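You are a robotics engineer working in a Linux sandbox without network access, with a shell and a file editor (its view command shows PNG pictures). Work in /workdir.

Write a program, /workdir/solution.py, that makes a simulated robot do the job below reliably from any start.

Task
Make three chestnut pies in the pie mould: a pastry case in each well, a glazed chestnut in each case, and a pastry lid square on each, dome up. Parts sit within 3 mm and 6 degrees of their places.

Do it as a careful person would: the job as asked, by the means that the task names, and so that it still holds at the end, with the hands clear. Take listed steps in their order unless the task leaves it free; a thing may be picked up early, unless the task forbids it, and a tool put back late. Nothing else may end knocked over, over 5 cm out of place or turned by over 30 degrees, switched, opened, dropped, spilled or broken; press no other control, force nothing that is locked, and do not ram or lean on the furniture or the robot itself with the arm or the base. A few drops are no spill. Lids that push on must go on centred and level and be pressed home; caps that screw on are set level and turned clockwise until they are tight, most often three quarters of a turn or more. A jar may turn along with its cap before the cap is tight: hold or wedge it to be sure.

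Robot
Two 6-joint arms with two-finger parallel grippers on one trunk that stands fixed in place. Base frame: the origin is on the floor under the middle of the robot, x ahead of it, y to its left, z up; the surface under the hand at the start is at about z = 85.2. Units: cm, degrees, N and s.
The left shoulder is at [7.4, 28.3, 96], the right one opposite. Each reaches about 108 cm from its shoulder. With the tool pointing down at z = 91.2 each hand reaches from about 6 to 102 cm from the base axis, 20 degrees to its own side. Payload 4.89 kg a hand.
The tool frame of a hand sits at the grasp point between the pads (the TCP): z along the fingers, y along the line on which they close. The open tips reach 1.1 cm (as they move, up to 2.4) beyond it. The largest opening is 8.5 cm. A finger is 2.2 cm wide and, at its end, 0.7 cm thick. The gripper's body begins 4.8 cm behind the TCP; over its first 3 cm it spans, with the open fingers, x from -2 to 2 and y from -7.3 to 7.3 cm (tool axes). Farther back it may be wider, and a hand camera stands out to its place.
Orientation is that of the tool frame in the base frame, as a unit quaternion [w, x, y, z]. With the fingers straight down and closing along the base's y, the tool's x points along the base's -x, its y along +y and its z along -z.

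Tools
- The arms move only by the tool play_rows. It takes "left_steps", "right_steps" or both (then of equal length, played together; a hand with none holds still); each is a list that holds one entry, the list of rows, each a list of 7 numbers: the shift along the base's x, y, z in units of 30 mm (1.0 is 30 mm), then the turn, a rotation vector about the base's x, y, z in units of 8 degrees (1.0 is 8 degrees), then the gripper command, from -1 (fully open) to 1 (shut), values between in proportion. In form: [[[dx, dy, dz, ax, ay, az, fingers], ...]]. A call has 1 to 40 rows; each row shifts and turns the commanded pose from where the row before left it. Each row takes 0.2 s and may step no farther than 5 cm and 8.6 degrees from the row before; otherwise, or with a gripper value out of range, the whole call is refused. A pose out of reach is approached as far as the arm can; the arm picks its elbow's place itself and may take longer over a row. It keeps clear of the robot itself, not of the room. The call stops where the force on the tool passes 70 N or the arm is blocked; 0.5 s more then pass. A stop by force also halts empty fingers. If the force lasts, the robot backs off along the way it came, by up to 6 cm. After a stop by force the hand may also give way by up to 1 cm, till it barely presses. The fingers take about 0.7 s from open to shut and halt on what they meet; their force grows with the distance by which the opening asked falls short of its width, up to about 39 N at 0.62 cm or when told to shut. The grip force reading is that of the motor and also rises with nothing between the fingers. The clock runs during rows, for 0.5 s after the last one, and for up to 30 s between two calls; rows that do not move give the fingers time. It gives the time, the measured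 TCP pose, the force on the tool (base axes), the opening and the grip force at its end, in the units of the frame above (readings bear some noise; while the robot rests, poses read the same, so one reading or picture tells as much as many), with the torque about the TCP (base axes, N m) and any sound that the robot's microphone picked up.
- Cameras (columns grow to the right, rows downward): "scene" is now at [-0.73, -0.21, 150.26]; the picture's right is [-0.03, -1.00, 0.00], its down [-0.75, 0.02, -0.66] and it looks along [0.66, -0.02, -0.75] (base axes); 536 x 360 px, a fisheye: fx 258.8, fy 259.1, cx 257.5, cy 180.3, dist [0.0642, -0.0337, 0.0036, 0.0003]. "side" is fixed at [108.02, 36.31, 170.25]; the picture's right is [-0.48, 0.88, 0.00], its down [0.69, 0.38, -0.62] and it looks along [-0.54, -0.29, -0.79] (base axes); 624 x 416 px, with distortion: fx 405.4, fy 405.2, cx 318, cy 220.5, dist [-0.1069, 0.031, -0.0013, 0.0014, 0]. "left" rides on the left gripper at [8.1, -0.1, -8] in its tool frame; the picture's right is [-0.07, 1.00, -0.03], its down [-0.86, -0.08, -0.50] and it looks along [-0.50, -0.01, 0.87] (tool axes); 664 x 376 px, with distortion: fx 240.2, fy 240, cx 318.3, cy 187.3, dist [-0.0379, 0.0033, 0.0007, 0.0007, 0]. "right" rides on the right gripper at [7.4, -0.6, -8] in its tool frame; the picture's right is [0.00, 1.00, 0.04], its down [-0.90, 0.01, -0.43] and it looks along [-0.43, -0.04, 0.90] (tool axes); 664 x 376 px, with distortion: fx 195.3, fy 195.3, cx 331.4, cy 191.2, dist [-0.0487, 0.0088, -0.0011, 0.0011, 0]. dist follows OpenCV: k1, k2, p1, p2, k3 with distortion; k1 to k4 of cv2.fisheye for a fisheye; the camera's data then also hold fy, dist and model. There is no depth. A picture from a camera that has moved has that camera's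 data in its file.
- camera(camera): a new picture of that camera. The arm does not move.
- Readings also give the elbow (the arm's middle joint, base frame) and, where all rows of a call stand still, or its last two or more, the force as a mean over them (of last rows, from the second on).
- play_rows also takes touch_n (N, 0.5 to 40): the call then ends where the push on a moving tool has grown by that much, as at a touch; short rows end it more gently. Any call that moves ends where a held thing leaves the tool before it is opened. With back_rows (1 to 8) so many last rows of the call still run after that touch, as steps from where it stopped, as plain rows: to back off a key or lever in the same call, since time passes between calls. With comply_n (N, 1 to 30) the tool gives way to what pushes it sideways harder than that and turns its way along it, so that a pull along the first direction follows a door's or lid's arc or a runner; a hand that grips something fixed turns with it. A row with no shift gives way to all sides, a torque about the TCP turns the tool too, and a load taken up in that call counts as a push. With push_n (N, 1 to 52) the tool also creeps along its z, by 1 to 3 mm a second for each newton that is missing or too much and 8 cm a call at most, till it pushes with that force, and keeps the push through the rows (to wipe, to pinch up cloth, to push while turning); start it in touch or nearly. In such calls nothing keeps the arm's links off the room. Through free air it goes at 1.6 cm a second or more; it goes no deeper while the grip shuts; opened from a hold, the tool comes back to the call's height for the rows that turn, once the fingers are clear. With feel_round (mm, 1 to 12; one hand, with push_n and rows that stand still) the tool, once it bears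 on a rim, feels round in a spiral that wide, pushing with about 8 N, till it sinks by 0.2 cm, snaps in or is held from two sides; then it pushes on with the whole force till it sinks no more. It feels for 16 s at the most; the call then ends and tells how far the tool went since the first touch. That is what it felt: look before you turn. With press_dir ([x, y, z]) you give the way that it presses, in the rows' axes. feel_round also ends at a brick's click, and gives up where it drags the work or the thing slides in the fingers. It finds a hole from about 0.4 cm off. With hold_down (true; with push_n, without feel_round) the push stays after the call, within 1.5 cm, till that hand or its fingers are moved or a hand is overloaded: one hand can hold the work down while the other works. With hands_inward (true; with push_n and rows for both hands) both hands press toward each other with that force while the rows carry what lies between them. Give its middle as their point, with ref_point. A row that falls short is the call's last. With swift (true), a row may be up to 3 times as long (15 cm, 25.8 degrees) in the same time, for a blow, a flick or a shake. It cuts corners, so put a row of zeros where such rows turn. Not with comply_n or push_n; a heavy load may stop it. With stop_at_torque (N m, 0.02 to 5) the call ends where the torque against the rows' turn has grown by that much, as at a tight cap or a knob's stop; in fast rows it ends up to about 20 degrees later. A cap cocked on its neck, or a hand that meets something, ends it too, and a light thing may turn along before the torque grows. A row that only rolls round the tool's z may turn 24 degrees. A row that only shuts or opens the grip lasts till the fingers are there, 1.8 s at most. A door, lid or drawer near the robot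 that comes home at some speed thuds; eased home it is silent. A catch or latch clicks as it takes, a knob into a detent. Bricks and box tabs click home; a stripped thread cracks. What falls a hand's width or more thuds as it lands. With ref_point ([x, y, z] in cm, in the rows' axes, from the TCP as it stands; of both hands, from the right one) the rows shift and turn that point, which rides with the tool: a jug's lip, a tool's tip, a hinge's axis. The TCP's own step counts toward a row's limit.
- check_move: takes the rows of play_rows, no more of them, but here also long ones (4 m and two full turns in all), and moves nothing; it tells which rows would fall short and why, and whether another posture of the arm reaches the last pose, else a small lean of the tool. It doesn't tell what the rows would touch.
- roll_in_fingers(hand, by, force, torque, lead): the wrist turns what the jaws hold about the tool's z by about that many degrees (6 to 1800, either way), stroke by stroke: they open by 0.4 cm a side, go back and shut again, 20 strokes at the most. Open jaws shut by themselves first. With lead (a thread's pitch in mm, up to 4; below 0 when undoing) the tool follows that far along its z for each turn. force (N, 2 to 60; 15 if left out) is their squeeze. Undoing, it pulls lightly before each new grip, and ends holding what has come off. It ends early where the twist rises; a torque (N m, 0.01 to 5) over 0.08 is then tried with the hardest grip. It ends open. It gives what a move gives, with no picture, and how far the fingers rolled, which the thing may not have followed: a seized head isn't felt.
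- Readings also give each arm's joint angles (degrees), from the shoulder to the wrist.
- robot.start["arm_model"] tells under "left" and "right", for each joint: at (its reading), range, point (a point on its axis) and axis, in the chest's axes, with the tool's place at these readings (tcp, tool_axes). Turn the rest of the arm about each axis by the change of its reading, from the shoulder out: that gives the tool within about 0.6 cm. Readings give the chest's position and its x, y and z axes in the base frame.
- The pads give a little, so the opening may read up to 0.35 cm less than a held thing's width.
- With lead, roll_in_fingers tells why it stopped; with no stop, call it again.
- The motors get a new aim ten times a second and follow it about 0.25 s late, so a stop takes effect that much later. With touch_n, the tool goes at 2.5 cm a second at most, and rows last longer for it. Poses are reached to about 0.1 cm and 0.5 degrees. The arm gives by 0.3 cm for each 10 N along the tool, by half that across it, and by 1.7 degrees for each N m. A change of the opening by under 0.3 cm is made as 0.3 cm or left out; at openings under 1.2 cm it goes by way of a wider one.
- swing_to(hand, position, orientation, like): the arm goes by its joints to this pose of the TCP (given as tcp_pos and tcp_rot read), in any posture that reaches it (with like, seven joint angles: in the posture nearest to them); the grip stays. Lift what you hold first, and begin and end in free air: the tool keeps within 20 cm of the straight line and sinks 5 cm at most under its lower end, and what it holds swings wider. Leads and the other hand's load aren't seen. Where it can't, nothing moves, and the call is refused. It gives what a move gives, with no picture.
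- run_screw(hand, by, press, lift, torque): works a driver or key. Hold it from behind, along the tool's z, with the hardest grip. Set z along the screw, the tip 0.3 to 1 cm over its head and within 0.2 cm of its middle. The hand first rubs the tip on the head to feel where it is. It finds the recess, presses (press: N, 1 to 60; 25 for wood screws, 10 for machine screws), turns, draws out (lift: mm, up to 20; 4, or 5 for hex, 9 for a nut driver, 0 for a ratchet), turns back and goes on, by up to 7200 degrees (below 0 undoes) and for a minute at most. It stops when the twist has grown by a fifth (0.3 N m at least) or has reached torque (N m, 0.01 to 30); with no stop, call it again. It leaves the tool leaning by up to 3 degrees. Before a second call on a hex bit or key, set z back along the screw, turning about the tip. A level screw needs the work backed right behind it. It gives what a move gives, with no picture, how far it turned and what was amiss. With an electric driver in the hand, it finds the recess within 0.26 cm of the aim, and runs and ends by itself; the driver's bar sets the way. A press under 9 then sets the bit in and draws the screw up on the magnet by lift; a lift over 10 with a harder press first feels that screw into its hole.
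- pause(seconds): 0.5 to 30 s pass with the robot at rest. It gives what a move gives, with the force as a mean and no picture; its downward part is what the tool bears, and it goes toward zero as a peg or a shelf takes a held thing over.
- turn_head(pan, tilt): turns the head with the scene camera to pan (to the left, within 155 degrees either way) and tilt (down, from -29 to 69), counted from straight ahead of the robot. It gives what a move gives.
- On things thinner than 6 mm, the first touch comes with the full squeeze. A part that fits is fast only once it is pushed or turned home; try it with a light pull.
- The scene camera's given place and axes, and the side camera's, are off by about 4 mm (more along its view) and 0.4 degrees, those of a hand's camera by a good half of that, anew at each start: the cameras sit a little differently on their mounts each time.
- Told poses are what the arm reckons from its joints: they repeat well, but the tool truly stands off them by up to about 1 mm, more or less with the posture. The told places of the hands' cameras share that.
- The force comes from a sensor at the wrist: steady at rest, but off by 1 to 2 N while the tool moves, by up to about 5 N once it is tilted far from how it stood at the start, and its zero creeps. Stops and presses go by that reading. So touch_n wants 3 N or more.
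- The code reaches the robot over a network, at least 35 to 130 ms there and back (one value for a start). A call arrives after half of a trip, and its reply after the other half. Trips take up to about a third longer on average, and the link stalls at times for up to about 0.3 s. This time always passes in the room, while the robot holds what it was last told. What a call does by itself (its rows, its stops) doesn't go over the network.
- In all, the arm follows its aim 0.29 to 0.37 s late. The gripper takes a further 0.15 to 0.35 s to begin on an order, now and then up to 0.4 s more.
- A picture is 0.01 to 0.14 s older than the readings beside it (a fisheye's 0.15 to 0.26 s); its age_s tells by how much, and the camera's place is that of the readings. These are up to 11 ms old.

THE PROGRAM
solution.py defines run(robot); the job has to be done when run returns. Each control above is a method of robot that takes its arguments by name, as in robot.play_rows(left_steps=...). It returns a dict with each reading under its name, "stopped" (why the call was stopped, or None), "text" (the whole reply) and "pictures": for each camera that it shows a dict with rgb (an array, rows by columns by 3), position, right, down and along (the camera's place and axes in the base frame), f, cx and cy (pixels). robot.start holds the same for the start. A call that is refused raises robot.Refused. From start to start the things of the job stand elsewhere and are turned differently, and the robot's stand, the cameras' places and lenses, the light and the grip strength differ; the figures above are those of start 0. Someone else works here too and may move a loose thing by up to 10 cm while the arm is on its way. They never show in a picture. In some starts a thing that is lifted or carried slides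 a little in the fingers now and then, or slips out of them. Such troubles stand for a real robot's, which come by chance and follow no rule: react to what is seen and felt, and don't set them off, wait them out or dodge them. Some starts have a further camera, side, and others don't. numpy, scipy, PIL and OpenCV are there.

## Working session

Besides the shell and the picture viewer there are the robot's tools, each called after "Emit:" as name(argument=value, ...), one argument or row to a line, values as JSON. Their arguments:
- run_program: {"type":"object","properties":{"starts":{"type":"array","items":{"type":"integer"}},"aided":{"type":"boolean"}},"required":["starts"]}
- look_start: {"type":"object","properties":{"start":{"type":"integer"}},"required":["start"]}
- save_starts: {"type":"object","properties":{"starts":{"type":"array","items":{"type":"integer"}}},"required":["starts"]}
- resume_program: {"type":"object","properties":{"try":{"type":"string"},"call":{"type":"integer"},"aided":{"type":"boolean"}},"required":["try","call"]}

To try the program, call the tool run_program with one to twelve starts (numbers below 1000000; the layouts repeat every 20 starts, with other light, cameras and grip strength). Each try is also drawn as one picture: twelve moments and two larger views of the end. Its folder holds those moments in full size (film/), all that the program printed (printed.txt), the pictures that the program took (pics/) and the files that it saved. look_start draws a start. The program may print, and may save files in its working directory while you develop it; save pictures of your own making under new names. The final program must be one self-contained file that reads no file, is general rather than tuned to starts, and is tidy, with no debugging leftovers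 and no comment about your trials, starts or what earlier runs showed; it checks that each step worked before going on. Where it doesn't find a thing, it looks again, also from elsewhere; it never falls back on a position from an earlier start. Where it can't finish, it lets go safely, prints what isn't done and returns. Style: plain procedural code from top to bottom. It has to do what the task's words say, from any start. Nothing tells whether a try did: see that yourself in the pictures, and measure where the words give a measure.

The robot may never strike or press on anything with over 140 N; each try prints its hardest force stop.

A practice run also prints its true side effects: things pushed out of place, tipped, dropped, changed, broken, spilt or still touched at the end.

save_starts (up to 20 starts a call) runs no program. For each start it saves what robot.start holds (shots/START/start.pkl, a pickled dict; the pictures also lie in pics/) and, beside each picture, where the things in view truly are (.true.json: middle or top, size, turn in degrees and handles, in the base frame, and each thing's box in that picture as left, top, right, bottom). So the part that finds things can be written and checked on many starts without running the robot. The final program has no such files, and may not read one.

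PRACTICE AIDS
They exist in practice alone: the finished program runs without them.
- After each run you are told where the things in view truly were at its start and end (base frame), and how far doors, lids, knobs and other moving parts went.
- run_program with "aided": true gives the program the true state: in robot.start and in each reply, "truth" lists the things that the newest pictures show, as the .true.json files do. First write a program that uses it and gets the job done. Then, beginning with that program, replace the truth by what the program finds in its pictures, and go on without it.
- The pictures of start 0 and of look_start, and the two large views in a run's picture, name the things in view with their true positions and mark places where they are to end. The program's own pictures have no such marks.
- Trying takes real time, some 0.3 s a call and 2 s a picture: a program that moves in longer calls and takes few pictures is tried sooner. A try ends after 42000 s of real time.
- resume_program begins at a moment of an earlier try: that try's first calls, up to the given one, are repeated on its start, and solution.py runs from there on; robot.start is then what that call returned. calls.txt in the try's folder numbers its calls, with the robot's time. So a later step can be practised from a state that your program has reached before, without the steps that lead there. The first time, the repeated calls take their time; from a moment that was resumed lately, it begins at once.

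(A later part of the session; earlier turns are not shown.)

```bash
cd /workdir && sed -n 1,420p dev/main.py
```

```text
"""Make three chestnut pies in the pie mould: the cases, then the chestnuts, then the lids.

Poses are 4 x 4 matrices in the base frame (cm, degrees); a thing's origin is the middle of its
underside. Things are spotted by colour and measured by fitting their shape to the picture's edges.
"""
from itertools import product
from types import SimpleNamespace as Record

import cv2
import numpy as np
from numpy.linalg import inv, norm
from scipy.ndimage import binary_propagation, convolve1d
from scipy.spatial.transform import Rotation


# ---------------------------------------------------------------- geometry

def frame(shift=(0, 0, 0), turn=(0, 0, 0)):
    pose = np.eye(4)
    pose[:3, :3] = Rotation.from_rotvec(turn, degrees=True).as_matrix()
    pose[:3, 3] = shift
    return pose


def spin(yaw):
    return frame(turn=(0, 0, yaw))


def raised(pose, by):
    return frame((0, 0, by)) @ pose


def turn_of(pose):
    return Rotation.from_matrix(pose[:3, :3]).as_rotvec(degrees=True)


def yaw_of(pose):
    return np.degrees(np.arctan2(pose[1, 0] - pose[0, 1], pose[0, 0] + pose[1, 1]))


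def tilt_of(pose):
    return np.degrees(np.arccos(np.clip(pose[2, 2], -1, 1)))


def levelled(pose):
    return frame(pose[:3, 3]) @ spin(yaw_of(pose))


def apart(a, b):
    """Distance between two poses as seen from above."""
    return norm(a[:2, 3] - b[:2, 3])


def wrap(angle, period=360):
    return (angle + period / 2) % period - period / 2


def placed(pose, points):
    return np.asarray(points, float) @ pose[:3, :3].T + pose[:3, 3]


def moved(pose, shape):
    return [(placed(pose, points), tint) for points, tint in shape]


def ring(half_x, half_y, corner, z):
    """Points round a level rectangle with rounded corners."""
    angle = np.radians(np.arange(4)[:, None] * 90 + np.linspace(0, 90, 7))
    x = np.array([[1], [-1], [-1], [1]]) * (half_x - corner) + corner * np.cos(angle)
    y = np.array([[1], [1], [-1], [-1]]) * (half_y - corner) + corner * np.sin(angle)
    return np.c_[x.ravel(), y.ravel(), np.full(x.size, z)]


def squares(*levels):
    """A body of rounded squares, each given as half width, corner radius and height."""
    return np.vstack([ring(half, half, corner, z) for half, corner, z in levels])


SLICES = -1.37, -1.25, -.94, -.5, .03, .61, 1.11, 1.43


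def skin(places, angles):
    """Points on a chestnut, at these places along y (toward its tip) and at these angles round y."""
    angle, y = np.meshgrid(np.radians(angles), places)
    half = np.interp(y, SLICES, (.56, 1, 1.35, 1.5, 1.45, 1.18, .79, .33))
    points = np.dstack([half * np.cos(angle), y, .83 * half * np.sin(angle)])
    return np.maximum(placed(frame((0, 0, .82), (0, 9, 0)), points), (-np.inf, -np.inf, 0))


# ---------------------------------------------------------------- the things and the robot

# A shape is a list of convex bodies, each with the tint that sets it off from what is around it.
# The first is the thing's outline, the others are marks within it.
DARK, WARM, RED, PALE, ANY = range(5)
WELL_PITCH, MOULD_TOP, CASE_HEIGHT = 8.2, 2.2, 2.9
RIM = (2.79, .84, 2.4), (2.8, .84, 2.81), (2.71, .74, CASE_HEIGHT)
MOUTH = squares((2.25, .64, CASE_HEIGHT)), DARK
SLIT = (.63, -.1, 1.8), (1.51, -.1, 1.62), (1.51, .1, 1.62), (.63, .1, 1.8)
SLITS = [(placed(spin(yaw), SLIT), DARK) for yaw in (45, 135, 225, 315)]
LID = squares((2.67, .9, 0), (2.82, .9, .32), (2.8, .8, .64), (1.45, .8, 1.42), (.65, .5, 1.78))
CROWN, CROWN_RADIUS = (-.08, -.27, 1.55), .91
LEAD = (.5, .2, 0)  # a chestnut rocks to one side as it lands, so it is let go this far to the other
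SHAPES = {
    'mould': [(ring(12.47, 4.29, .8, MOULD_TOP), ANY)],
    'well': [(squares((2.71, .81, MOULD_TOP)), DARK)],
    'dish': [(squares((6.9, 6.89, 1.7)), ANY)],
    'case': [(squares((2.04, .58, 0), *RIM), WARM), MOUTH],
    'seated case': [(squares((2.64, .6, 1.8), *RIM), PALE), MOUTH],
    'lid': [(LID, WARM), *SLITS],
    'seated lid': [(LID, PALE), *SLITS],
    'chestnut': [(np.vstack(skin(SLICES, range(0, 360, 15))), RED)],
}

# wide, shut: the openings for going round a part and for holding it.
# Heights on the part: waist, where it is widest; grip, of the fingertips.
# Heights over the counter: seat and carry, of its underside; floor, the lowest for the fingertips.
# hover: how far over its seat it is let go, so that the hand doesn't jolt what lies under it.
# aside: how far toward the camera it is held to be measured, so that no pastry shows behind its edges.
# good: the misfit under which it is left as it lies.
# patch: how clearly its colour must stand out; yaws: the turns from which fits set out.
PARTS = {
    'case': Record(width=5.6, wide=6.6, shut=5.25, waist=2.6, grip=1.9, seat=.4, carry=5, floor=2.3,
                   hover=0, aside=0, good=.16, patch=.5, yaws=(0, 30, 60)),
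    'chestnut': Record(width=2.9, wide=3.6, shut=2.65, waist=.8, grip=.6, seat=.8, carry=4.8, floor=3.42,
                       hover=0, aside=0, good=.12, patch=.58, yaws=range(0, 360, 45)),
    'lid': Record(width=5.6, wide=6.6, shut=5.25, waist=.32, grip=.02, seat=3.3, carry=5.9, floor=3.38,
                  hover=.28, aside=2.3, good=.18, patch=.5, yaws=(0, 30, 60)),
}
LEEWAY, FAIR, TOLERANCE, UPRIGHT = .07, .23, .3, 25
COUNTER_GUESS = 85.2

SIDE = {'left': 1, 'right': -1}
DOWN = np.diag([-1.0, 1, -1, 1])
OPEN, REACH, OUT_OF_REACH = 8.5, 81, 1000
QUARTERS = (0, 90, 180, 270)
LEANS = range(-25, 26, 5)


def body_of(kind, pose=np.eye(4)):
    return placed(pose, SHAPES[kind][0][0])


def tip(gap):
    """How far the fingertips reach beyond the TCP at this opening."""
    return np.sqrt(5.75 ** 2 - (gap / 2 - .55) ** 2) - 3.27


def fingertips(tool, gap):
    return placed(tool, [(x, side * (gap / 2 + y), tip(gap))
                         for side in (-1, 1) for x in (-1.1, 0, 1.1) for y in (0, .7)])


def posture(hand, tool):
    """The arm's stretch, the wrist's twist and height, and the direction in which the arm points."""
    wrist = tool[:3, 3] - 24.2 * tool[:3, 2] - (6, 42 * SIDE[hand], 96)
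    heading = np.arctan2(wrist[1], wrist[0]) + SIDE[hand] * np.arcsin(min(1, 13.4 / norm(wrist[:2])))
    outward = np.array([np.cos(heading), np.sin(heading), 0])
    link = np.cross(tool[:3, 2], (-outward[1], outward[0], 0))
    wrist -= 10 * link / norm(link)
    return Record(stretch=np.hypot(wrist @ outward, wrist[2]), height=wrist[2], outward=outward,
                  twist=abs(wrap(yaw_of(tool @ DOWN) - np.degrees(heading))))


def effort(hand, tool):
    arm = posture(hand, raised(tool, 3.5))
    barred = arm.stretch > REACH or arm.twist > 140 or arm.height < 6 or abs(yaw_of(tool @ DOWN)) > 165
    return OUT_OF_REACH * barred + .3 * max(0, arm.stretch - 72, 22 - arm.stretch) + (arm.twist / 100) ** 2


# ---------------------------------------------------------------- pictures

def project(shot, points):
    seen = placed(inv(shot.eye), points)
    x, y = (seen[..., axis] / np.maximum(seen[..., 2], 1e-3) for axis in (0, 1))
    lens, k, r2 = shot.lens, shot.lens['dist'], x * x + y * y
    if lens.get('model') == 'fisheye':
        r = np.sqrt(r2) + 1e-9
        gain = np.arctan(r) * np.polyval([*k[3::-1], 1], np.arctan(r) ** 2) / r
        u, v = x * gain, y * gain
    else:
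        gain = np.polyval([k[4], k[1], k[0], 1], np.minimum(r2, 6))
        u = x * gain + (r2 < 6) * (2 * k[2] * x * y + k[3] * (r2 + 2 * x * x))
        v = y * gain + (r2 < 6) * (2 * k[3] * x * y + k[2] * (r2 + 2 * y * y))
    return np.stack([lens['f'] * u + lens['cx'], lens['fy'] * v + lens['cy']], -1).astype(np.float32)


def sample(image, pixels):
    return cv2.remap(image, pixels.astype(np.float32), None, cv2.INTER_LINEAR)


def hide(shot, points):
    """Leave what lies behind this convex body out of all measurements."""
    pixels = np.clip(project(shot, points), -3000, 3000).round().astype(np.int32)
    cv2.fillConvexPoly(shot.free, cv2.convexHull(pixels), 0)


def without(shot, bodies):
    """A copy of the shot with these bodies, and a little around them, hidden."""
    view = Record(**{**vars(shot), 'free': shot.free.copy()})
    for body in bodies:
        hide(view, body + .08 * (body - body.mean(0)))
    return view


def hide_gripper(shot, tool, gap):
    pad = 1.25, [(-.12, .12), (.85, .12), (1.55, -.6), (1.55, -4.4), (-.12, -4.4)]
    links = 2.1, [(.3, -3.8), (2.4, -3.6), (4, -6), (3, -9), (-2.5, -9)]
    for side in (-1, 1):
        for half, corners in (pad, links):
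            hide(shot, placed(tool, [(x, side * (gap / 2 + y), tip(gap) + z)
                                     for x in (-half, half) for y, z in corners]))
    hide(shot, placed(tool, np.vstack([ring(2.2, 5, 1, -4.8), ring(3.9, 4.5, 3, -7.8)])))


def develop(picture):
    """A map for each tint, counted from the bright counter's colour."""
    eye = np.eye(4)
    eye[:3] = np.transpose([picture[key] for key in ('right', 'down', 'along', 'position')])
    rgb = cv2.GaussianBlur(np.asarray(picture['rgb'], np.float32), (0, 0), .6)
    maps = np.log(rgb + 12) @ np.float32([[-1, -1, -1], [3, 0, -3], [3, -4, 1], [3.2, .2, -2.8]]).T / 3
    unclipped = maps[rgb.max(2) < 245]
    maps -= np.median(unclipped[unclipped[:, DARK] <= np.percentile(unclipped[:, DARK], 30)], 0)
    return Record(eye=eye, lens=picture, rgb=rgb, maps=cv2.split(maps), free=np.ones(rgb.shape[:2], np.float32))


# ---------------------------------------------------------------- measuring

WIDE = (1, .8, .6, .45, .3, .22, .16, .16)
NARROW = WIDE[3:]


def edges(shot, body, tint, window):
    """For points round the body's outline, find the picture's edge within window cm across it."""
    rim = cv2.convexHull(project(shot, body), returnPoints=False)[:, 0]
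    loop = body[np.r_[rim, rim[0]]]
    run = np.r_[0, np.cumsum(norm(np.diff(project(shot, loop), axis=0), axis=1))]
    length = norm(np.diff(loop, axis=0), axis=1).sum()
    stations = np.linspace(0, run[-1], int(np.clip(6 * length, 4, 30 + 1.8 * length)), endpoint=False)
    points = np.transpose([np.interp(stations, run, column) for column in loop.T])
    pixels = project(shot, points)
    along = np.roll(pixels, -1, 0) - np.roll(pixels, 1, 0)
    normal = along[:, ::-1] * (1, -1) / (norm(along, axis=1)[:, None] + 1e-9)
    normal *= np.sign(np.sum(normal * (pixels - pixels.mean(0))))
    slope = np.sum((project(shot, points[:, None] + .05 * np.eye(3)) - pixels[:, None]) * normal[:, None], 2) / .05

    span = np.clip(window * norm(slope, axis=1), 1.6, 24)
    steps = np.arange(-int(2 * span.max()) - 4, int(2 * span.max()) + 5) / 2
    lines = pixels[:, None] + steps[:, None] * normal[:, None]
    free = sample(shot.free, lines) > .99
    colour, tinted = (convolve1d(sample(image, lines), (.25, .5, .25), 0, mode='wrap')
                      for image in (shot.rgb, shot.maps[DARK if tint == ANY else tint]))
    drop = (tinted[:, 1:-5] - tinted[:, 5:-1]) * (free[:, 1:-5] & free[:, 5:-1]) / .08
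    if tint == ANY:
        drop = abs(drop)

    # The tint tells which edge is meant; the plain colours, which blur evenly, tell where it lies.
    change = colour[:, :-4] - colour[:, 4:]
    steep = norm(change - .85 * (tint in (WARM, RED, PALE)) * change.mean(2, keepdims=True), axis=2)
    before, here, after, steps = steep[:, :-2], steep[:, 1:-1], steep[:, 2:], steps[3:-3]
    offside = (steps / span[:, None]) ** 2
    merit = np.sqrt(np.clip(drop, 0, 4)) * (here >= before) * (here > after) * (1 - offside / 1.5) * (offside < 1)
    pick = np.arange(len(points)), merit.argmax(1)
    miss = steps[pick[1]] + np.clip((after - before)[pick] / (4 * (2 * here - before - after)[pick] + 1e-9), -.25, .25)
    weight = np.clip(1.5 * drop[pick] - .3, 0, 1) * (merit[pick] > 0) * np.clip(1 - (miss / span) ** 2, 0, 1) ** 2
    return Record(points=points, slope=slope, miss=miss, weight=weight, seen=free[:, free.shape[1] // 2 + 3])


def faces(shot, mark):
    """Whether a flat mark is turned toward the camera."""
    normal = np.cross(mark[len(mark) // 4] - mark[0], mark[len(mark) // 2] - mark[0])
    view = shot.eye[:3, 3] - mark.mean(0)
    return normal @ view > .4 * norm(normal) * norm(view)


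def fit(shots, shape, guess, slack, windows=WIDE):
    """Move the shape from the guess onto the edges in the shots.

    slack tells how far it is likely to shift along and turn about its own axes; six more numbers
    let the camera shift and turn on its mount as well. outer and inner are the shares of the
    outline and of the marks that found an edge, seen is the share of the outline in view.
    """
    slack = np.asarray(slack) + 1e-4
    change, pose, eyes = np.zeros(len(slack)), guess, [shot.eye for shot in shots]
    for window in windows:
        stiffness, pull = np.diag(slack ** -2), -change / slack ** 2
        tally = np.zeros((len(shape), 3))
        for shot in shots:
            movers = [(1, pose), (-1, shot.eye)][:len(slack) // 6]
            for index, (body, tint) in enumerate(moved(pose, shape)):
                if tint == DARK and not faces(shot, body):
                    continue
                edge = edges(shot, body, tint, window)
                effect = np.hstack([sign * lever @ mover[:3, :3] for sign, mover in movers for lever in
                                    (edge.slope, np.radians(np.cross(edge.points - mover[:3, 3], edge.slope)))])
                weight = edge.weight / (12 * window) ** 2
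                stiffness += effect.T @ (effect * weight[:, None])
                pull += effect.T @ (edge.miss * weight)
                tally[index] += edge.weight[edge.seen].sum(), edge.seen.sum(), len(edge.seen)
        change += np.linalg.solve(stiffness, pull)
        pose = guess @ frame(change[:3], change[3:6])
        mount = frame(change[6:9], change[9:]) if len(slack) > 6 else np.eye(4)
        for shot, eye in zip(shots, eyes):
            shot.eye = eye @ mount
    outline, marks = tally[0], tally[1:].sum(0)
    outer = outline[0] / max(1, outline[1])
    inner = marks[0] / max(1, marks[1]) if marks[2] else outer * (1 if len(shape) == 1 else .8)
    return Record(pose=pose, mount=mount, outer=outer, inner=inner, seen=outline[1] / outline[2])


def quality(found):
    return found.outer + found.inner


def sure(found):
    return found.outer > .45 and found.inner > .6 and found.seen > .6


def grain(shot, chestnut):
    """How clearly the stripes run toward the tip, if a chestnut lies so; its outline hardly tells."""
    points = placed(chestnut, skin(np.linspace(-.9, .9, 19), range(0, 181, 3)))
    outward, view = points - placed(chestnut, (0, -.3, .6)), shot.eye[:3, 3] - points
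    pixels = project(shot, points)
    facing = np.sum(outward * view, 2) > .55 * norm(outward, axis=2) * norm(view, axis=2)
    stripes = np.sign(convolve1d(sample(shot.maps[DARK], pixels), (1, 1, -4, 1, 1)))
    stripes *= facing & (sample(shot.free, pixels) > .99)
    return np.sum(stripes.sum(0) ** 2 / np.maximum(1, abs(stripes).sum(0))) / max(1, abs(stripes).sum())


def best_fit(shot, kind, shape, guess, slack):
    """Fit a part whose turn is unknown."""
    return max((fit([shot], shape, guess @ spin(yaw), slack) for yaw in PARTS[kind].yaws),
               key=lambda found: quality(found) + (2 * grain(shot, found.pose) if kind == 'chestnut' else 0))


# ---------------------------------------------------------------- spotting

CELL = .25


def top_view(shot, middle, radius, z):
    """The picture's maps laid out on the level plane at height z."""
    steps = np.arange(-radius, radius + CELL / 2, CELL)
    grid = np.stack(np.broadcast_arrays(middle[0] + steps, middle[1] + steps[:, None], z), -1)
    pixels = project(shot, grid)
    return grid, [sample(layer * shot.free, pixels) for layer in shot.maps]


def band_mean(image, inner, outer):
    steps = np.arange(-round(outer / CELL), round(outer / CELL) + 1) * CELL
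    distance = np.hypot(steps, steps[:, None])
    kernel = ((distance >= inner) & (distance <= outer)).astype(np.float32)
    return cv2.filter2D(image, -1, kernel / kernel.sum())


def peaks(score, least, spacing, most):
    tops = np.argwhere((score >= cv2.dilate(score, np.ones((5, 5)))) & (score > least))
    found = []
    for cell in tops[np.argsort(-score[tuple(tops.T)])][:200]:
        if all(norm(cell - other) * CELL > spacing for other in found):
            found.append(tuple(cell))
    return found[:most]


def patches(shot, kind, around, radius, z):
    """A level grid near a pose, and how clearly each cell is amid a patch of the part's colour and size."""
    grid, maps = top_view(shot, around[:2, 3], radius + 6, z)
    mask, width = np.clip((maps[SHAPES[kind][0][1]] - .09) / .08, 0, 1), PARTS[kind].width
    score = band_mean(mask, 0, .43 * width) - band_mean(mask, .62 * width, .88 * width)
    return grid, score * (norm(grid[..., :2] - around[:2, 3], axis=2) < radius)


def spot_parts(shot, kind, around, radius, slack):
    """Fit the part, right side up, to each of its patches near a pose; the best fit comes first."""
    part, shape, middle = PARTS[kind], SHAPES[kind], around[:3, 3]
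    grid, score = patches(shot, kind, around, radius, middle[2] + body_of(kind)[:, 2].mean())
    found = [best_fit(shot, kind, shape, frame([*grid[cell][:2], middle[2]]), slack)
             for cell in peaks(score, part.patch, part.width / 2, 12)]
    return sorted(found, key=quality, reverse=True)


def hide_surroundings(shot, tint, known):
    """The shot without the known bodies and without stretches of the tint that run out of view."""
    view = without(shot, known)
    tinted = shot.maps[tint] * view.free > .1
    border = cv2.erode(shot.free, np.ones((3, 3)), borderValue=0) == 0
    view.free[binary_propagation(border & tinted, mask=tinted)] = 0
    return view


def spot_stray(shots, kind, around, radius):
    """The middle of the clearest patch of the part's colour that the shots agree on, just above a pose."""
    best, middle = .25, None
    for rise in np.arange(.5, 5, .5):
        grids, scores = zip(*(patches(shot, kind, around, radius, around[2, 3] + rise) for shot in shots))
        score = np.mean(scores, 0) - .02 * abs(rise - 2)
        if score.max() > best:
            best, middle = score.max(), frame(grids[0].reshape(-1, 3)[score.argmax()])
    return middle


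def spot_mould(shot, shape, around, radius, slack):
    """Find three dark or pastry-coloured wells in a row and fit the mould to them."""
    middle = around[:3, 3]
    grid, maps = top_view(shot, middle, radius + 13, middle[2] + MOULD_TOP)
    well = -1
    for layer in (maps[DARK], 2 * maps[WARM]):
        border = band_mean(layer, 3.3, 4)
        unevenness = np.sqrt(abs(band_mean(layer ** 2, 3.3, 4) - border ** 2))
        well = np.maximum(well, band_mean(layer, 0, 2.2) - border - unevenness)
    yaws, rows = np.arange(0, 180, 4), []
    for yaw in yaws:
        shift = spin(yaw)[:2, 0] * WELL_PITCH / CELL
        rows.append(np.min([cv2.warpAffine(well, np.c_[np.eye(2), k * shift], well.shape) for k in (-1, 0, 1)], 0))
    rows = np.dstack(rows)
    found = [fit([shot], shape, frame([*grid[cell][:2], middle[2]]) @ spin(yaws[rows[cell].argmax()] + half), slack)
             for cell in peaks(rows.max(2), .05, 2, 4) for half in (0, 180)]
    return max((f for f in found if f.inner > .5 and quality(f) > 1.05), key=quality, default=None)


def spot_dish(shot, chestnut, counter):
```

```bash
cd /workdir && sed -n 420,840p dev/main.py
```

```text
def spot_dish(shot, chestnut, counter):
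    """The middle of the dish that this chestnut lies in, if it lies in one."""
    grid, maps = top_view(shot, chestnut[:3, 3], 14, counter + 1.7)
    score = band_mean(np.minimum(np.hypot(*np.gradient(maps[DARK])), .06), 6.7, 7.05)
    score[norm(grid[..., :2] - chestnut[:2, 3], axis=2) > 5.8] = 0
    fits = [fit([shot], SHAPES['dish'], frame([*grid[cell][:2], counter]), (1, 1, 0, 0, 0, 0), (.5, .4, .4))
            for cell in peaks(score, 0, 1, 30)]
    found = max(fits, key=quality, default=None)
    return found.pose if found and found.outer > .72 else None


# ---------------------------------------------------------------- moving

def attempt(job, action, *arguments):
    """Carry out an action; if something goes wrong, say what and give None."""
    try:
        return action(job, *arguments)
    except (RuntimeError, job.robot.Refused) as trouble:
        print('trouble:', trouble)
        return None


def reading(job, name):
    return job.readings[f'{job.hand}_{name}']


def tool(job):
    pose = frame(reading(job, 'tcp_pos'))
    pose[:3, :3] = Rotation.from_quat(np.roll(reading(job, 'tcp_rot'), -1)).as_matrix()
    return pose


def counter(job):
    return job.counters.get(job.hand, job.mould[2, 3])


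def split(pose):
    """A tool pose as position, yaw and lean; the arm moves along straight lines in these."""
    yaw = yaw_of(pose @ DOWN)
    return np.r_[pose[:3, 3], yaw, turn_of(pose @ DOWN @ spin(-yaw))]


def join(values):
    return frame(values[:3], values[4:]) @ spin(values[3]) @ DOWN


def play(job, steps, **options):
    """Play steps (shift and turn) with the working hand; gives the reason for a stop, or None."""
    rows = [[*map(float, step / np.repeat((3, 8), 3)), 1 - 2 * float(job.gap) / OPEN] for step in steps]
    for first in range(0, len(rows), 40):
        reply = job.robot.play_rows(**{job.hand + '_steps': [rows[first:first + 40]]}, **options)
        job.readings.update(reply)
        if reply['stopped']:
            job.aim = tool(job)
            if 'left the tool' in reply['stopped']:
                job.left_at = frame(-2.5 * np.mean(steps, 0)[:3]) @ job.aim
            return reply['stopped']
    return None


def grip(job, gap):
    """Set the opening and wait until the fingers are at rest; on soft pastry they may spring back once."""
    job.gap, before = gap, np.inf
    for _ in range(10):
        stop = play(job, np.zeros((1, 6)))
        if not stop and abs(reading(job, 'finger_gap') - before) < .05:
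            return
        before = reading(job, 'finger_gap')


def move(job, goal, pace=4, feel=False):
    """Ease to the goal at up to pace cm a row; with feel, a touch ends the move. Gives the distance left."""
    for _ in range(3):
        start, way = split(job.aim), split(goal) - split(job.aim)
        count = int(1 + 1.55 * max(norm(way[:3]) / pace, (abs(way[3]) + norm(way[4:])) / 8.2))
        path = [job.aim]
        for t in np.arange(1, count + 1) / count:
            pose = join(start + way * (3 * t ** 2 - 2 * t ** 3))
            arm = posture(job.hand, pose)
            pose[:3, 3] -= 1.1 * max(0, arm.stretch - REACH) * arm.outward
            path.append(pose)
        steps = [np.r_[(b - a)[:3, 3], turn_of(b @ inv(a))] for a, b in zip(path, path[1:])]
        stop = play(job, steps, **({'touch_n': 4} if feel else {}))
        if stop and 'left the tool' not in stop:
            if not feel:
                raise RuntimeError(stop)
            break
        error = inv(path[-1]) @ tool(job)
        if not stop and norm(error[:3, 3]) < .4 and norm(turn_of(error)) < 2:
            job.aim = join(.7 * split(path[-1]) + .3 * split(tool(job)))
            break
        job.aim = tool(job)
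    return norm((tool(job) - goal)[:3, 3])


def above(job, pose, height=8.5):
    """The pose, raised to this height over the counter if it is lower."""
    return raised(pose, max(0, counter(job) + height - pose[2, 3]))


def on_counter(job, pose):
    return frame([*pose[:2, 3], counter(job)]) @ spin(yaw_of(pose))


def travel(job, goal, gap=None):
    """Go to the goal by way of a height that is clear of everything, setting the opening up there."""
    if above(job, job.aim)[2, 3] > job.aim[2, 3] + .2:
        move(job, above(job, job.aim), pace=2)
    job.gap = gap or job.gap
    move(job, above(job, goal))
    if goal[2, 3] < above(job, goal)[2, 3]:
        move(job, goal, pace=2)


def park(job):
    if not job.parked:
        move(job, above(job, job.aim, 20))
        travel(job, frame((40, 58 * SIDE[job.hand], counter(job) + 31)) @ DOWN, OPEN)
        job.parked = True


def use(job, hand):
    """Work with this hand from now on, the other one being out of the way."""
    if hand != job.hand:
        park(job)
        job.hand = hand
        job.aim, job.gap = tool(job), OPEN
    job.parked = False


# ---------------------------------------------------------------- planning

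def seat(job, well, kind=None, follow=.5):
    """Where a part belongs; one that goes in or on a case follows that share of the case's offset."""
    place = np.array([WELL_PITCH * (well - 1), 0, PARTS[kind].seat if kind else 0])
    if kind in ('chestnut', 'lid'):
        place[:2] += follow * (job.wells[well]['case'][:2, 3] - place[:2])
    return job.mould @ frame(place)


def misfit(job, kind, well, pose):
    """How far a part is off the middle of its well or of its case; 6 degrees count as 0.3 cm."""
    turn = 0 if kind == 'chestnut' else abs(wrap(yaw_of(pose) - yaw_of(job.mould), 90))
    return max(turn / 20, *(apart(pose, seat(job, well, kind, follow)) for follow in (0, 1)))


def open_wells(job, kind):
    return [well for well, content in enumerate(job.wells) if len(content) == list(PARTS).index(kind)]


def ranked_wells(job, kind, pose, rest=()):
    """The open wells, the best for this part first: neither it nor the rest should pass over a filled one."""
    wells = sorted(open_wells(job, kind), key=lambda well: -apart(seat(job, well), pose))
    ends = [(inv(job.mould) @ at)[0, 3] > 0 for at in [pose, *rest][:len(wells)]]
    opposite = ends.count(not ends[0])
    return wells[opposite:] + wells[:opposite][::-1]


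def over_mould(job, pose):
    return (abs((inv(job.mould) @ pose)[:2, 3]) < (13, 4.8)).all()


def spot_at(job, kind, pose, likeness):
    """A place to look for a part, at the height at which one would lie there."""
    height = min(PARTS[kind].seat + .8, 3.3) if over_mould(job, pose) else .5
    return Record(pose=raised(on_counter(job, pose), height), likeness=likeness)


def hand_on(height, gap, lean):
    """The tool in a thing's frame, with the fingertips at this height, leaning about their closing line."""
    height = max(height, 1.1 * np.sin(np.radians(abs(lean))))
    return frame((0, 0, height), (0, lean, 0)) @ frame((0, 0, tip(gap))) @ DOWN


def easiest(job, places, height, gap):
    """The tool on one of these places, leaning as little as the arm's reach allows."""
    hands = [(place @ hand_on(height, gap, lean), abs(lean)) for place in places for lean in LEANS]
    return min(hands, key=lambda hand: effort(job.hand, hand[0]) + hand[1])[0]


def in_mould(job):
    return [body_of(kind, job.mould @ pose) for content in job.wells for kind, pose in content.items()]


def obstacles(job, others):
    """The outlines and tops of these bodies, of the mould and of what is in it."""
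    return [(cv2.convexHull(body[:, :2].astype(np.float32)), body[:, 2].max())
            for body in [*others, body_of('mould', job.mould), *in_mould(job)]]


def crowding(hand, gap, outlines):
    """How deep the fingers would reach into the obstacles, open or closing, a margin included."""
    sweep = placed(hand, [(x, side * (gap / 2 + y), tip(gap) - z) for side in (-1, 1) for x in (-1.1, 0, 1.1)
                          for y, z in ((-.7, 0), (.7, 0), (1.4, .7))]).tolist()
    return sum(max([0] + [cv2.pointPolygonTest(outline, (x, y), True) + .3 for x, y, z in sweep if z < top])
               for outline, top in outlines)


def best_put(job, hand, kind, hold, wells):
    """Cost, well and quarter turn for setting a part down; from beside the mould the camera sees most."""
    return min((effort(hand, raised(seat(job, well), max(2, PARTS[kind].seat)) @ spin(yaw) @ hold)
                + (0 if yaw % 180 else 4) + .4 * rank, well, yaw)
               for rank, well in enumerate(wells) for yaw in QUARTERS)


def plan(job, hand, kind, pose, wells, others=()):
    """The easiest way for this hand to take the part to one of the wells, shunning grips that failed."""
    part, outlines, options = PARTS[kind], obstacles(job, others), []
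    for lean in LEANS:
        hold = hand_on(part.grip, part.shut, lean)
        put, well, _ = best_put(job, hand, kind, hold, wells)
        for yaw in range(0, 360, 15) if kind == 'chestnut' else QUARTERS:
            take = pose @ spin(yaw) @ hold
            cost = put + effort(hand, take) + .8 * abs(lean) + 10 * abs(take[2, 1])
            cost += 25 * crowding(take, part.wide, outlines) + 12 * (kind == 'chestnut' and yaw % 180 != 90)
            cost += 15 * failures_of(job, take)
            options.append(Record(cost=cost, hand=hand, pose=pose, yaw=yaw, hold=hold, well=well))
    return min(options, key=lambda option: option.cost)


def failures_of(job, hand):
    return sum(apart(hand, failed) < 1.5 and abs(hand[:3, 1] @ failed[:3, 1]) > .93 for failed in job.failed_grips)


# ---------------------------------------------------------------- looking

def snap(job):
    shot = develop(job.robot.camera(camera=job.hand)['pictures'][job.hand])
    shot.eye = shot.eye @ job.mounts[job.hand]
    hide_gripper(shot, tool(job), reading(job, 'finger_gap'))
    return shot


def look(job, target, height, yaws=None, roll=0, slant=.27):
    """Take a picture from above the target, with the first of the yaws that needs the least lean."""
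    outward = posture(job.hand, levelled(target) @ DOWN).outward
    yaws = yaws or [np.degrees(np.arctan2(outward[1], outward[0])) + roll]
    views = [frame(target[:3, 3], lean * np.array([outward[1], -outward[0], 0])) @ spin(yaw)
             @ frame((8 - slant * height, 0, height - 8)) @ DOWN for lean in range(0, 44, 4) for yaw in yaws]
    view = next((view for view in views if effort(job.hand, view) < OUT_OF_REACH), views[-len(yaws)])
    travel(job, view, OPEN if job.taken_at is None else None)
    return snap(job)


def overviews(job):
    """Pictures of the whole workplace: from the head, then from one hand position after another."""
    park(job)
    yield develop(job.robot.camera(camera='scene')['pictures']['scene'])
    for x, y in ((40, 45), (70, 45), (70, 10), (40, 10), (40, -25), (70, -25)):
        use(job, 'left' if y > 0 else 'right')
        yield look(job, frame((x, y, counter(job))), 42)


def mould_shape(job, but=None):
    """The mould as it looks with what has been put into it."""
    shape = list(SHAPES['mould'])
    for well, content in enumerate(job.wells):
        if well == but:
            continue
        if 'lid' in content:
            (lid, _), *slits = moved(content['lid'], SHAPES['seated lid'])
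            shape += [(np.vstack([lid, placed(content['case'], SHAPES['seated case'][0][0])]), PALE), *slits]
        elif 'case' in content:
            shape += moved(content['case'], SHAPES['seated case'])
        else:
            shape += moved(inv(job.mould) @ seat(job, well), SHAPES['well'])
    return shape


def track_mould(job, shot, but=None):
    """Bring the mould's pose up to date; False if the shot doesn't show it where it was."""
    found = fit([shot], mould_shape(job, but), job.mould, (.3, .3, .1, 0, 0, .5), NARROW)
    there = quality(found) > 1.12 and apart(found.pose, job.mould) < .3
    if there:
        job.mould = raised(found.pose, (job.mould - found.pose)[2, 3])
    return there


def follow_mould(job):
    """Find the mould near where it was; gives the shot that shows it."""
    for height, roll in ((28, 0), (38, 0), (38, -60), (38, 60)):
        shot = look(job, job.mould, height, roll=roll)
        found = spot_mould(shot, mould_shape(job), job.mould, 14, (2, 2, job.hand not in job.counters, 0, 0, 10))
        if found:
            same_way = abs(wrap(yaw_of(found.pose) - yaw_of(job.mould))) < 90
            job.mould = found.pose @ spin(0 if same_way else 180)
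            return shot
        # Fallen parts may hide the wells, but not the outline.
        outline = fit([shot], SHAPES['mould'], job.mould, (.3, .3, .1, 0, 0, .5), NARROW)
        if job.slipped and outline.outer > .4 and apart(outline.pose, job.mould) < .3:
            return shot
    job.mould_seen = False
    raise RuntimeError('the mould is not where it was')


def find_mould(job):
    for shot in job.mould_search:
        found = spot_mould(shot, mould_shape(job), job.mould, 50, (2, 2, 1, 0, 0, 10))
        if found:
            job.mould, job.mould_seen = found.pose, True
            return


def calibrate(job):
    """Learn how the hand's camera sits from views of the mould, and the counter's height by a touch on it."""
    shots = [follow_mould(job)]
    shots += [look(job, job.mould, height, roll=roll) for height, roll in ((22, -80), (17, 0), (22, 80))]
    found = fit(shots, mould_shape(job), job.mould, (2, 2, 1, 0, 0, 10, .3, .3, .3, .25, .25, .25))
    if any(quality(fit([shot], mould_shape(job), found.pose, np.zeros(6), [.16])) < 1.05 for shot in shots):
        raise RuntimeError('the views of the mould do not agree')
    job.mould, gap = found.pose, 6.8
    astride = easiest(job, [seat(job, well) @ spin(yaw) for well in range(3) for yaw in QUARTERS], MOULD_TOP, gap)
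    travel(job, raised(astride, 3), gap)
    move(job, raised(astride, .7), pace=.5, feel=True)
    left = move(job, raised(astride, -1.1), pace=.1, feel=True)
    error = fingertips(tool(job), gap)[:, 2].min() - MOULD_TOP - job.mould[2, 3]
    if left < .25 or error > .8:
        raise RuntimeError('the fingers did not meet the mould where it was seen')
    job.mould = raised(job.mould, error)
    job.counters[job.hand] = job.mould[2, 3]
    job.mounts[job.hand] = job.mounts[job.hand] @ found.mount @ inv(shots[2].eye) @ raised(shots[2].eye, error)


def loose_slack(kind):
    return (2, 2, .5, 0, 0, 40) if kind == 'chestnut' else (2, 2, .8, 10, 10, 40)


def settled(pose):
    return levelled(pose) if tilt_of(pose) < 3 else pose


def loose(job, kind, pose):
    return all(apart(pose, job.mould @ content[kind]) > 2 for content in job.wells if kind in content)


def loose_parts(job, kind, shot, around, radius=14):
    """Name and pose of the upright parts in the shot that have yet to go into the mould."""
    return [(name, settled(found.pose)) for name in list(PARTS)[list(PARTS).index(kind):]
            for found in spot_parts(shot, name, around, radius, loose_slack(name))
            if sure(found) and tilt_of(found.pose) < UPRIGHT and loose(job, kind, found.pose)]


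def neighbours(near, pose):
    return [body_of(name, other) for name, other in near if apart(other, pose) > 2]


# ---------------------------------------------------------------- taking and placing

def holding(job):
    """Whether the fingers hold something; in doubt they are given time, then closed a little more."""
    for closer in (0, .3):
        if reading(job, 'finger_force') < .5:
            grip(job, job.gap - closer)
    return reading(job, 'finger_force') >= .5


def close_on(job, kind, hand):
    """Go down round the part and take hold of it."""
    part = PARTS[kind]
    grip(job, part.wide)
    if move(job, hand @ frame((0, 0, -1.7)), pace=.7, feel=True) > .35 or move(job, hand, pace=.25, feel=True) > .35:
        job.failed_grips.append(hand)
        raise RuntimeError(f'the fingers met something on the way to a {kind}')
    grip(job, part.shut)
    if kind == 'chestnut' and reading(job, 'finger_force') < 4:
        grip(job, part.shut - .3)
    if not holding(job):
        job.failed_grips.append(hand)
        let_go(job, kind)
        raise RuntimeError(f'the fingers found no {kind}')


def let_go(job, kind):
    grip(job, PARTS[kind].wide)
    job.taken_at = None
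    move(job, job.aim @ frame((0, 0, -2.5)), pace=1)


def put_back(job, kind):
    """Set the held part down where it was taken, or on whatever it meets on the way down."""
    if job.taken_at is not None and holding(job):
        attempt(job, travel, above(job, job.taken_at, 10))
        move(job, raised(job.aim, (job.taken_at - job.aim)[2, 3]), pace=.3, feel=True)
        job.left_at = job.aim
        let_go(job, kind)
    elif job.taken_at is not None:
        print(f'trouble: a {kind} slipped out of the fingers')
    job.taken_at = None


def draw_inward(job, chestnut, dish):
    """Shift a chestnut away from the dish's wall, with the fingers closing along the wall."""
    part, outward = PARTS['chestnut'], (chestnut - dish)[:3, 3] * (1, 1, 0) / apart(chestnut, dish)
    along = frame(chestnut[:3, 3] - .5 * outward) @ spin(np.degrees(np.arctan2(outward[1], outward[0])))
    hand = easiest(job, [along, along @ spin(180)], part.grip + .1, part.shut)
    if failures_of(job, hand) > 1:
        return False
    close_on(job, 'chestnut', hand)
    move(job, frame(-(apart(chestnut, dish) - 2.2) * outward + (0, 0, .1)) @ job.aim, pace=.5, feel=True)
    let_go(job, 'chestnut')
    return True


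def pick(job, kind, way, shot):
    """Look again from just above the part and take it; False if it has to be looked for anew."""
    hand = way.pose @ spin(way.yaw) @ way.hold
    travel(job, above(job, raised(hand, 2.4), 6.6))
    close = snap(job)
    found = fit([shot, close], SHAPES[kind], way.pose, loose_slack(kind))
    if not sure(found) or not sure(fit([close], SHAPES[kind], found.pose, np.zeros(6), [.25])):
        return False
    hand = settled(found.pose) @ spin(way.yaw) @ way.hold
    dish = spot_dish(shot, found.pose, counter(job)) if kind == 'chestnut' else None
    if dish is not None and norm((fingertips(hand, PARTS[kind].wide) - dish[:3, 3])[:, :2], axis=1).max() > 5.8:
        if draw_inward(job, found.pose, dish):
            return False
    close_on(job, kind, hand)
    job.taken_at = job.left_at = hand
    if kind != 'chestnut' and tilt_of(found.pose) < 3 and not over_mould(job, found.pose):
        job.cleared.append(levelled(found.pose))
    return True
```

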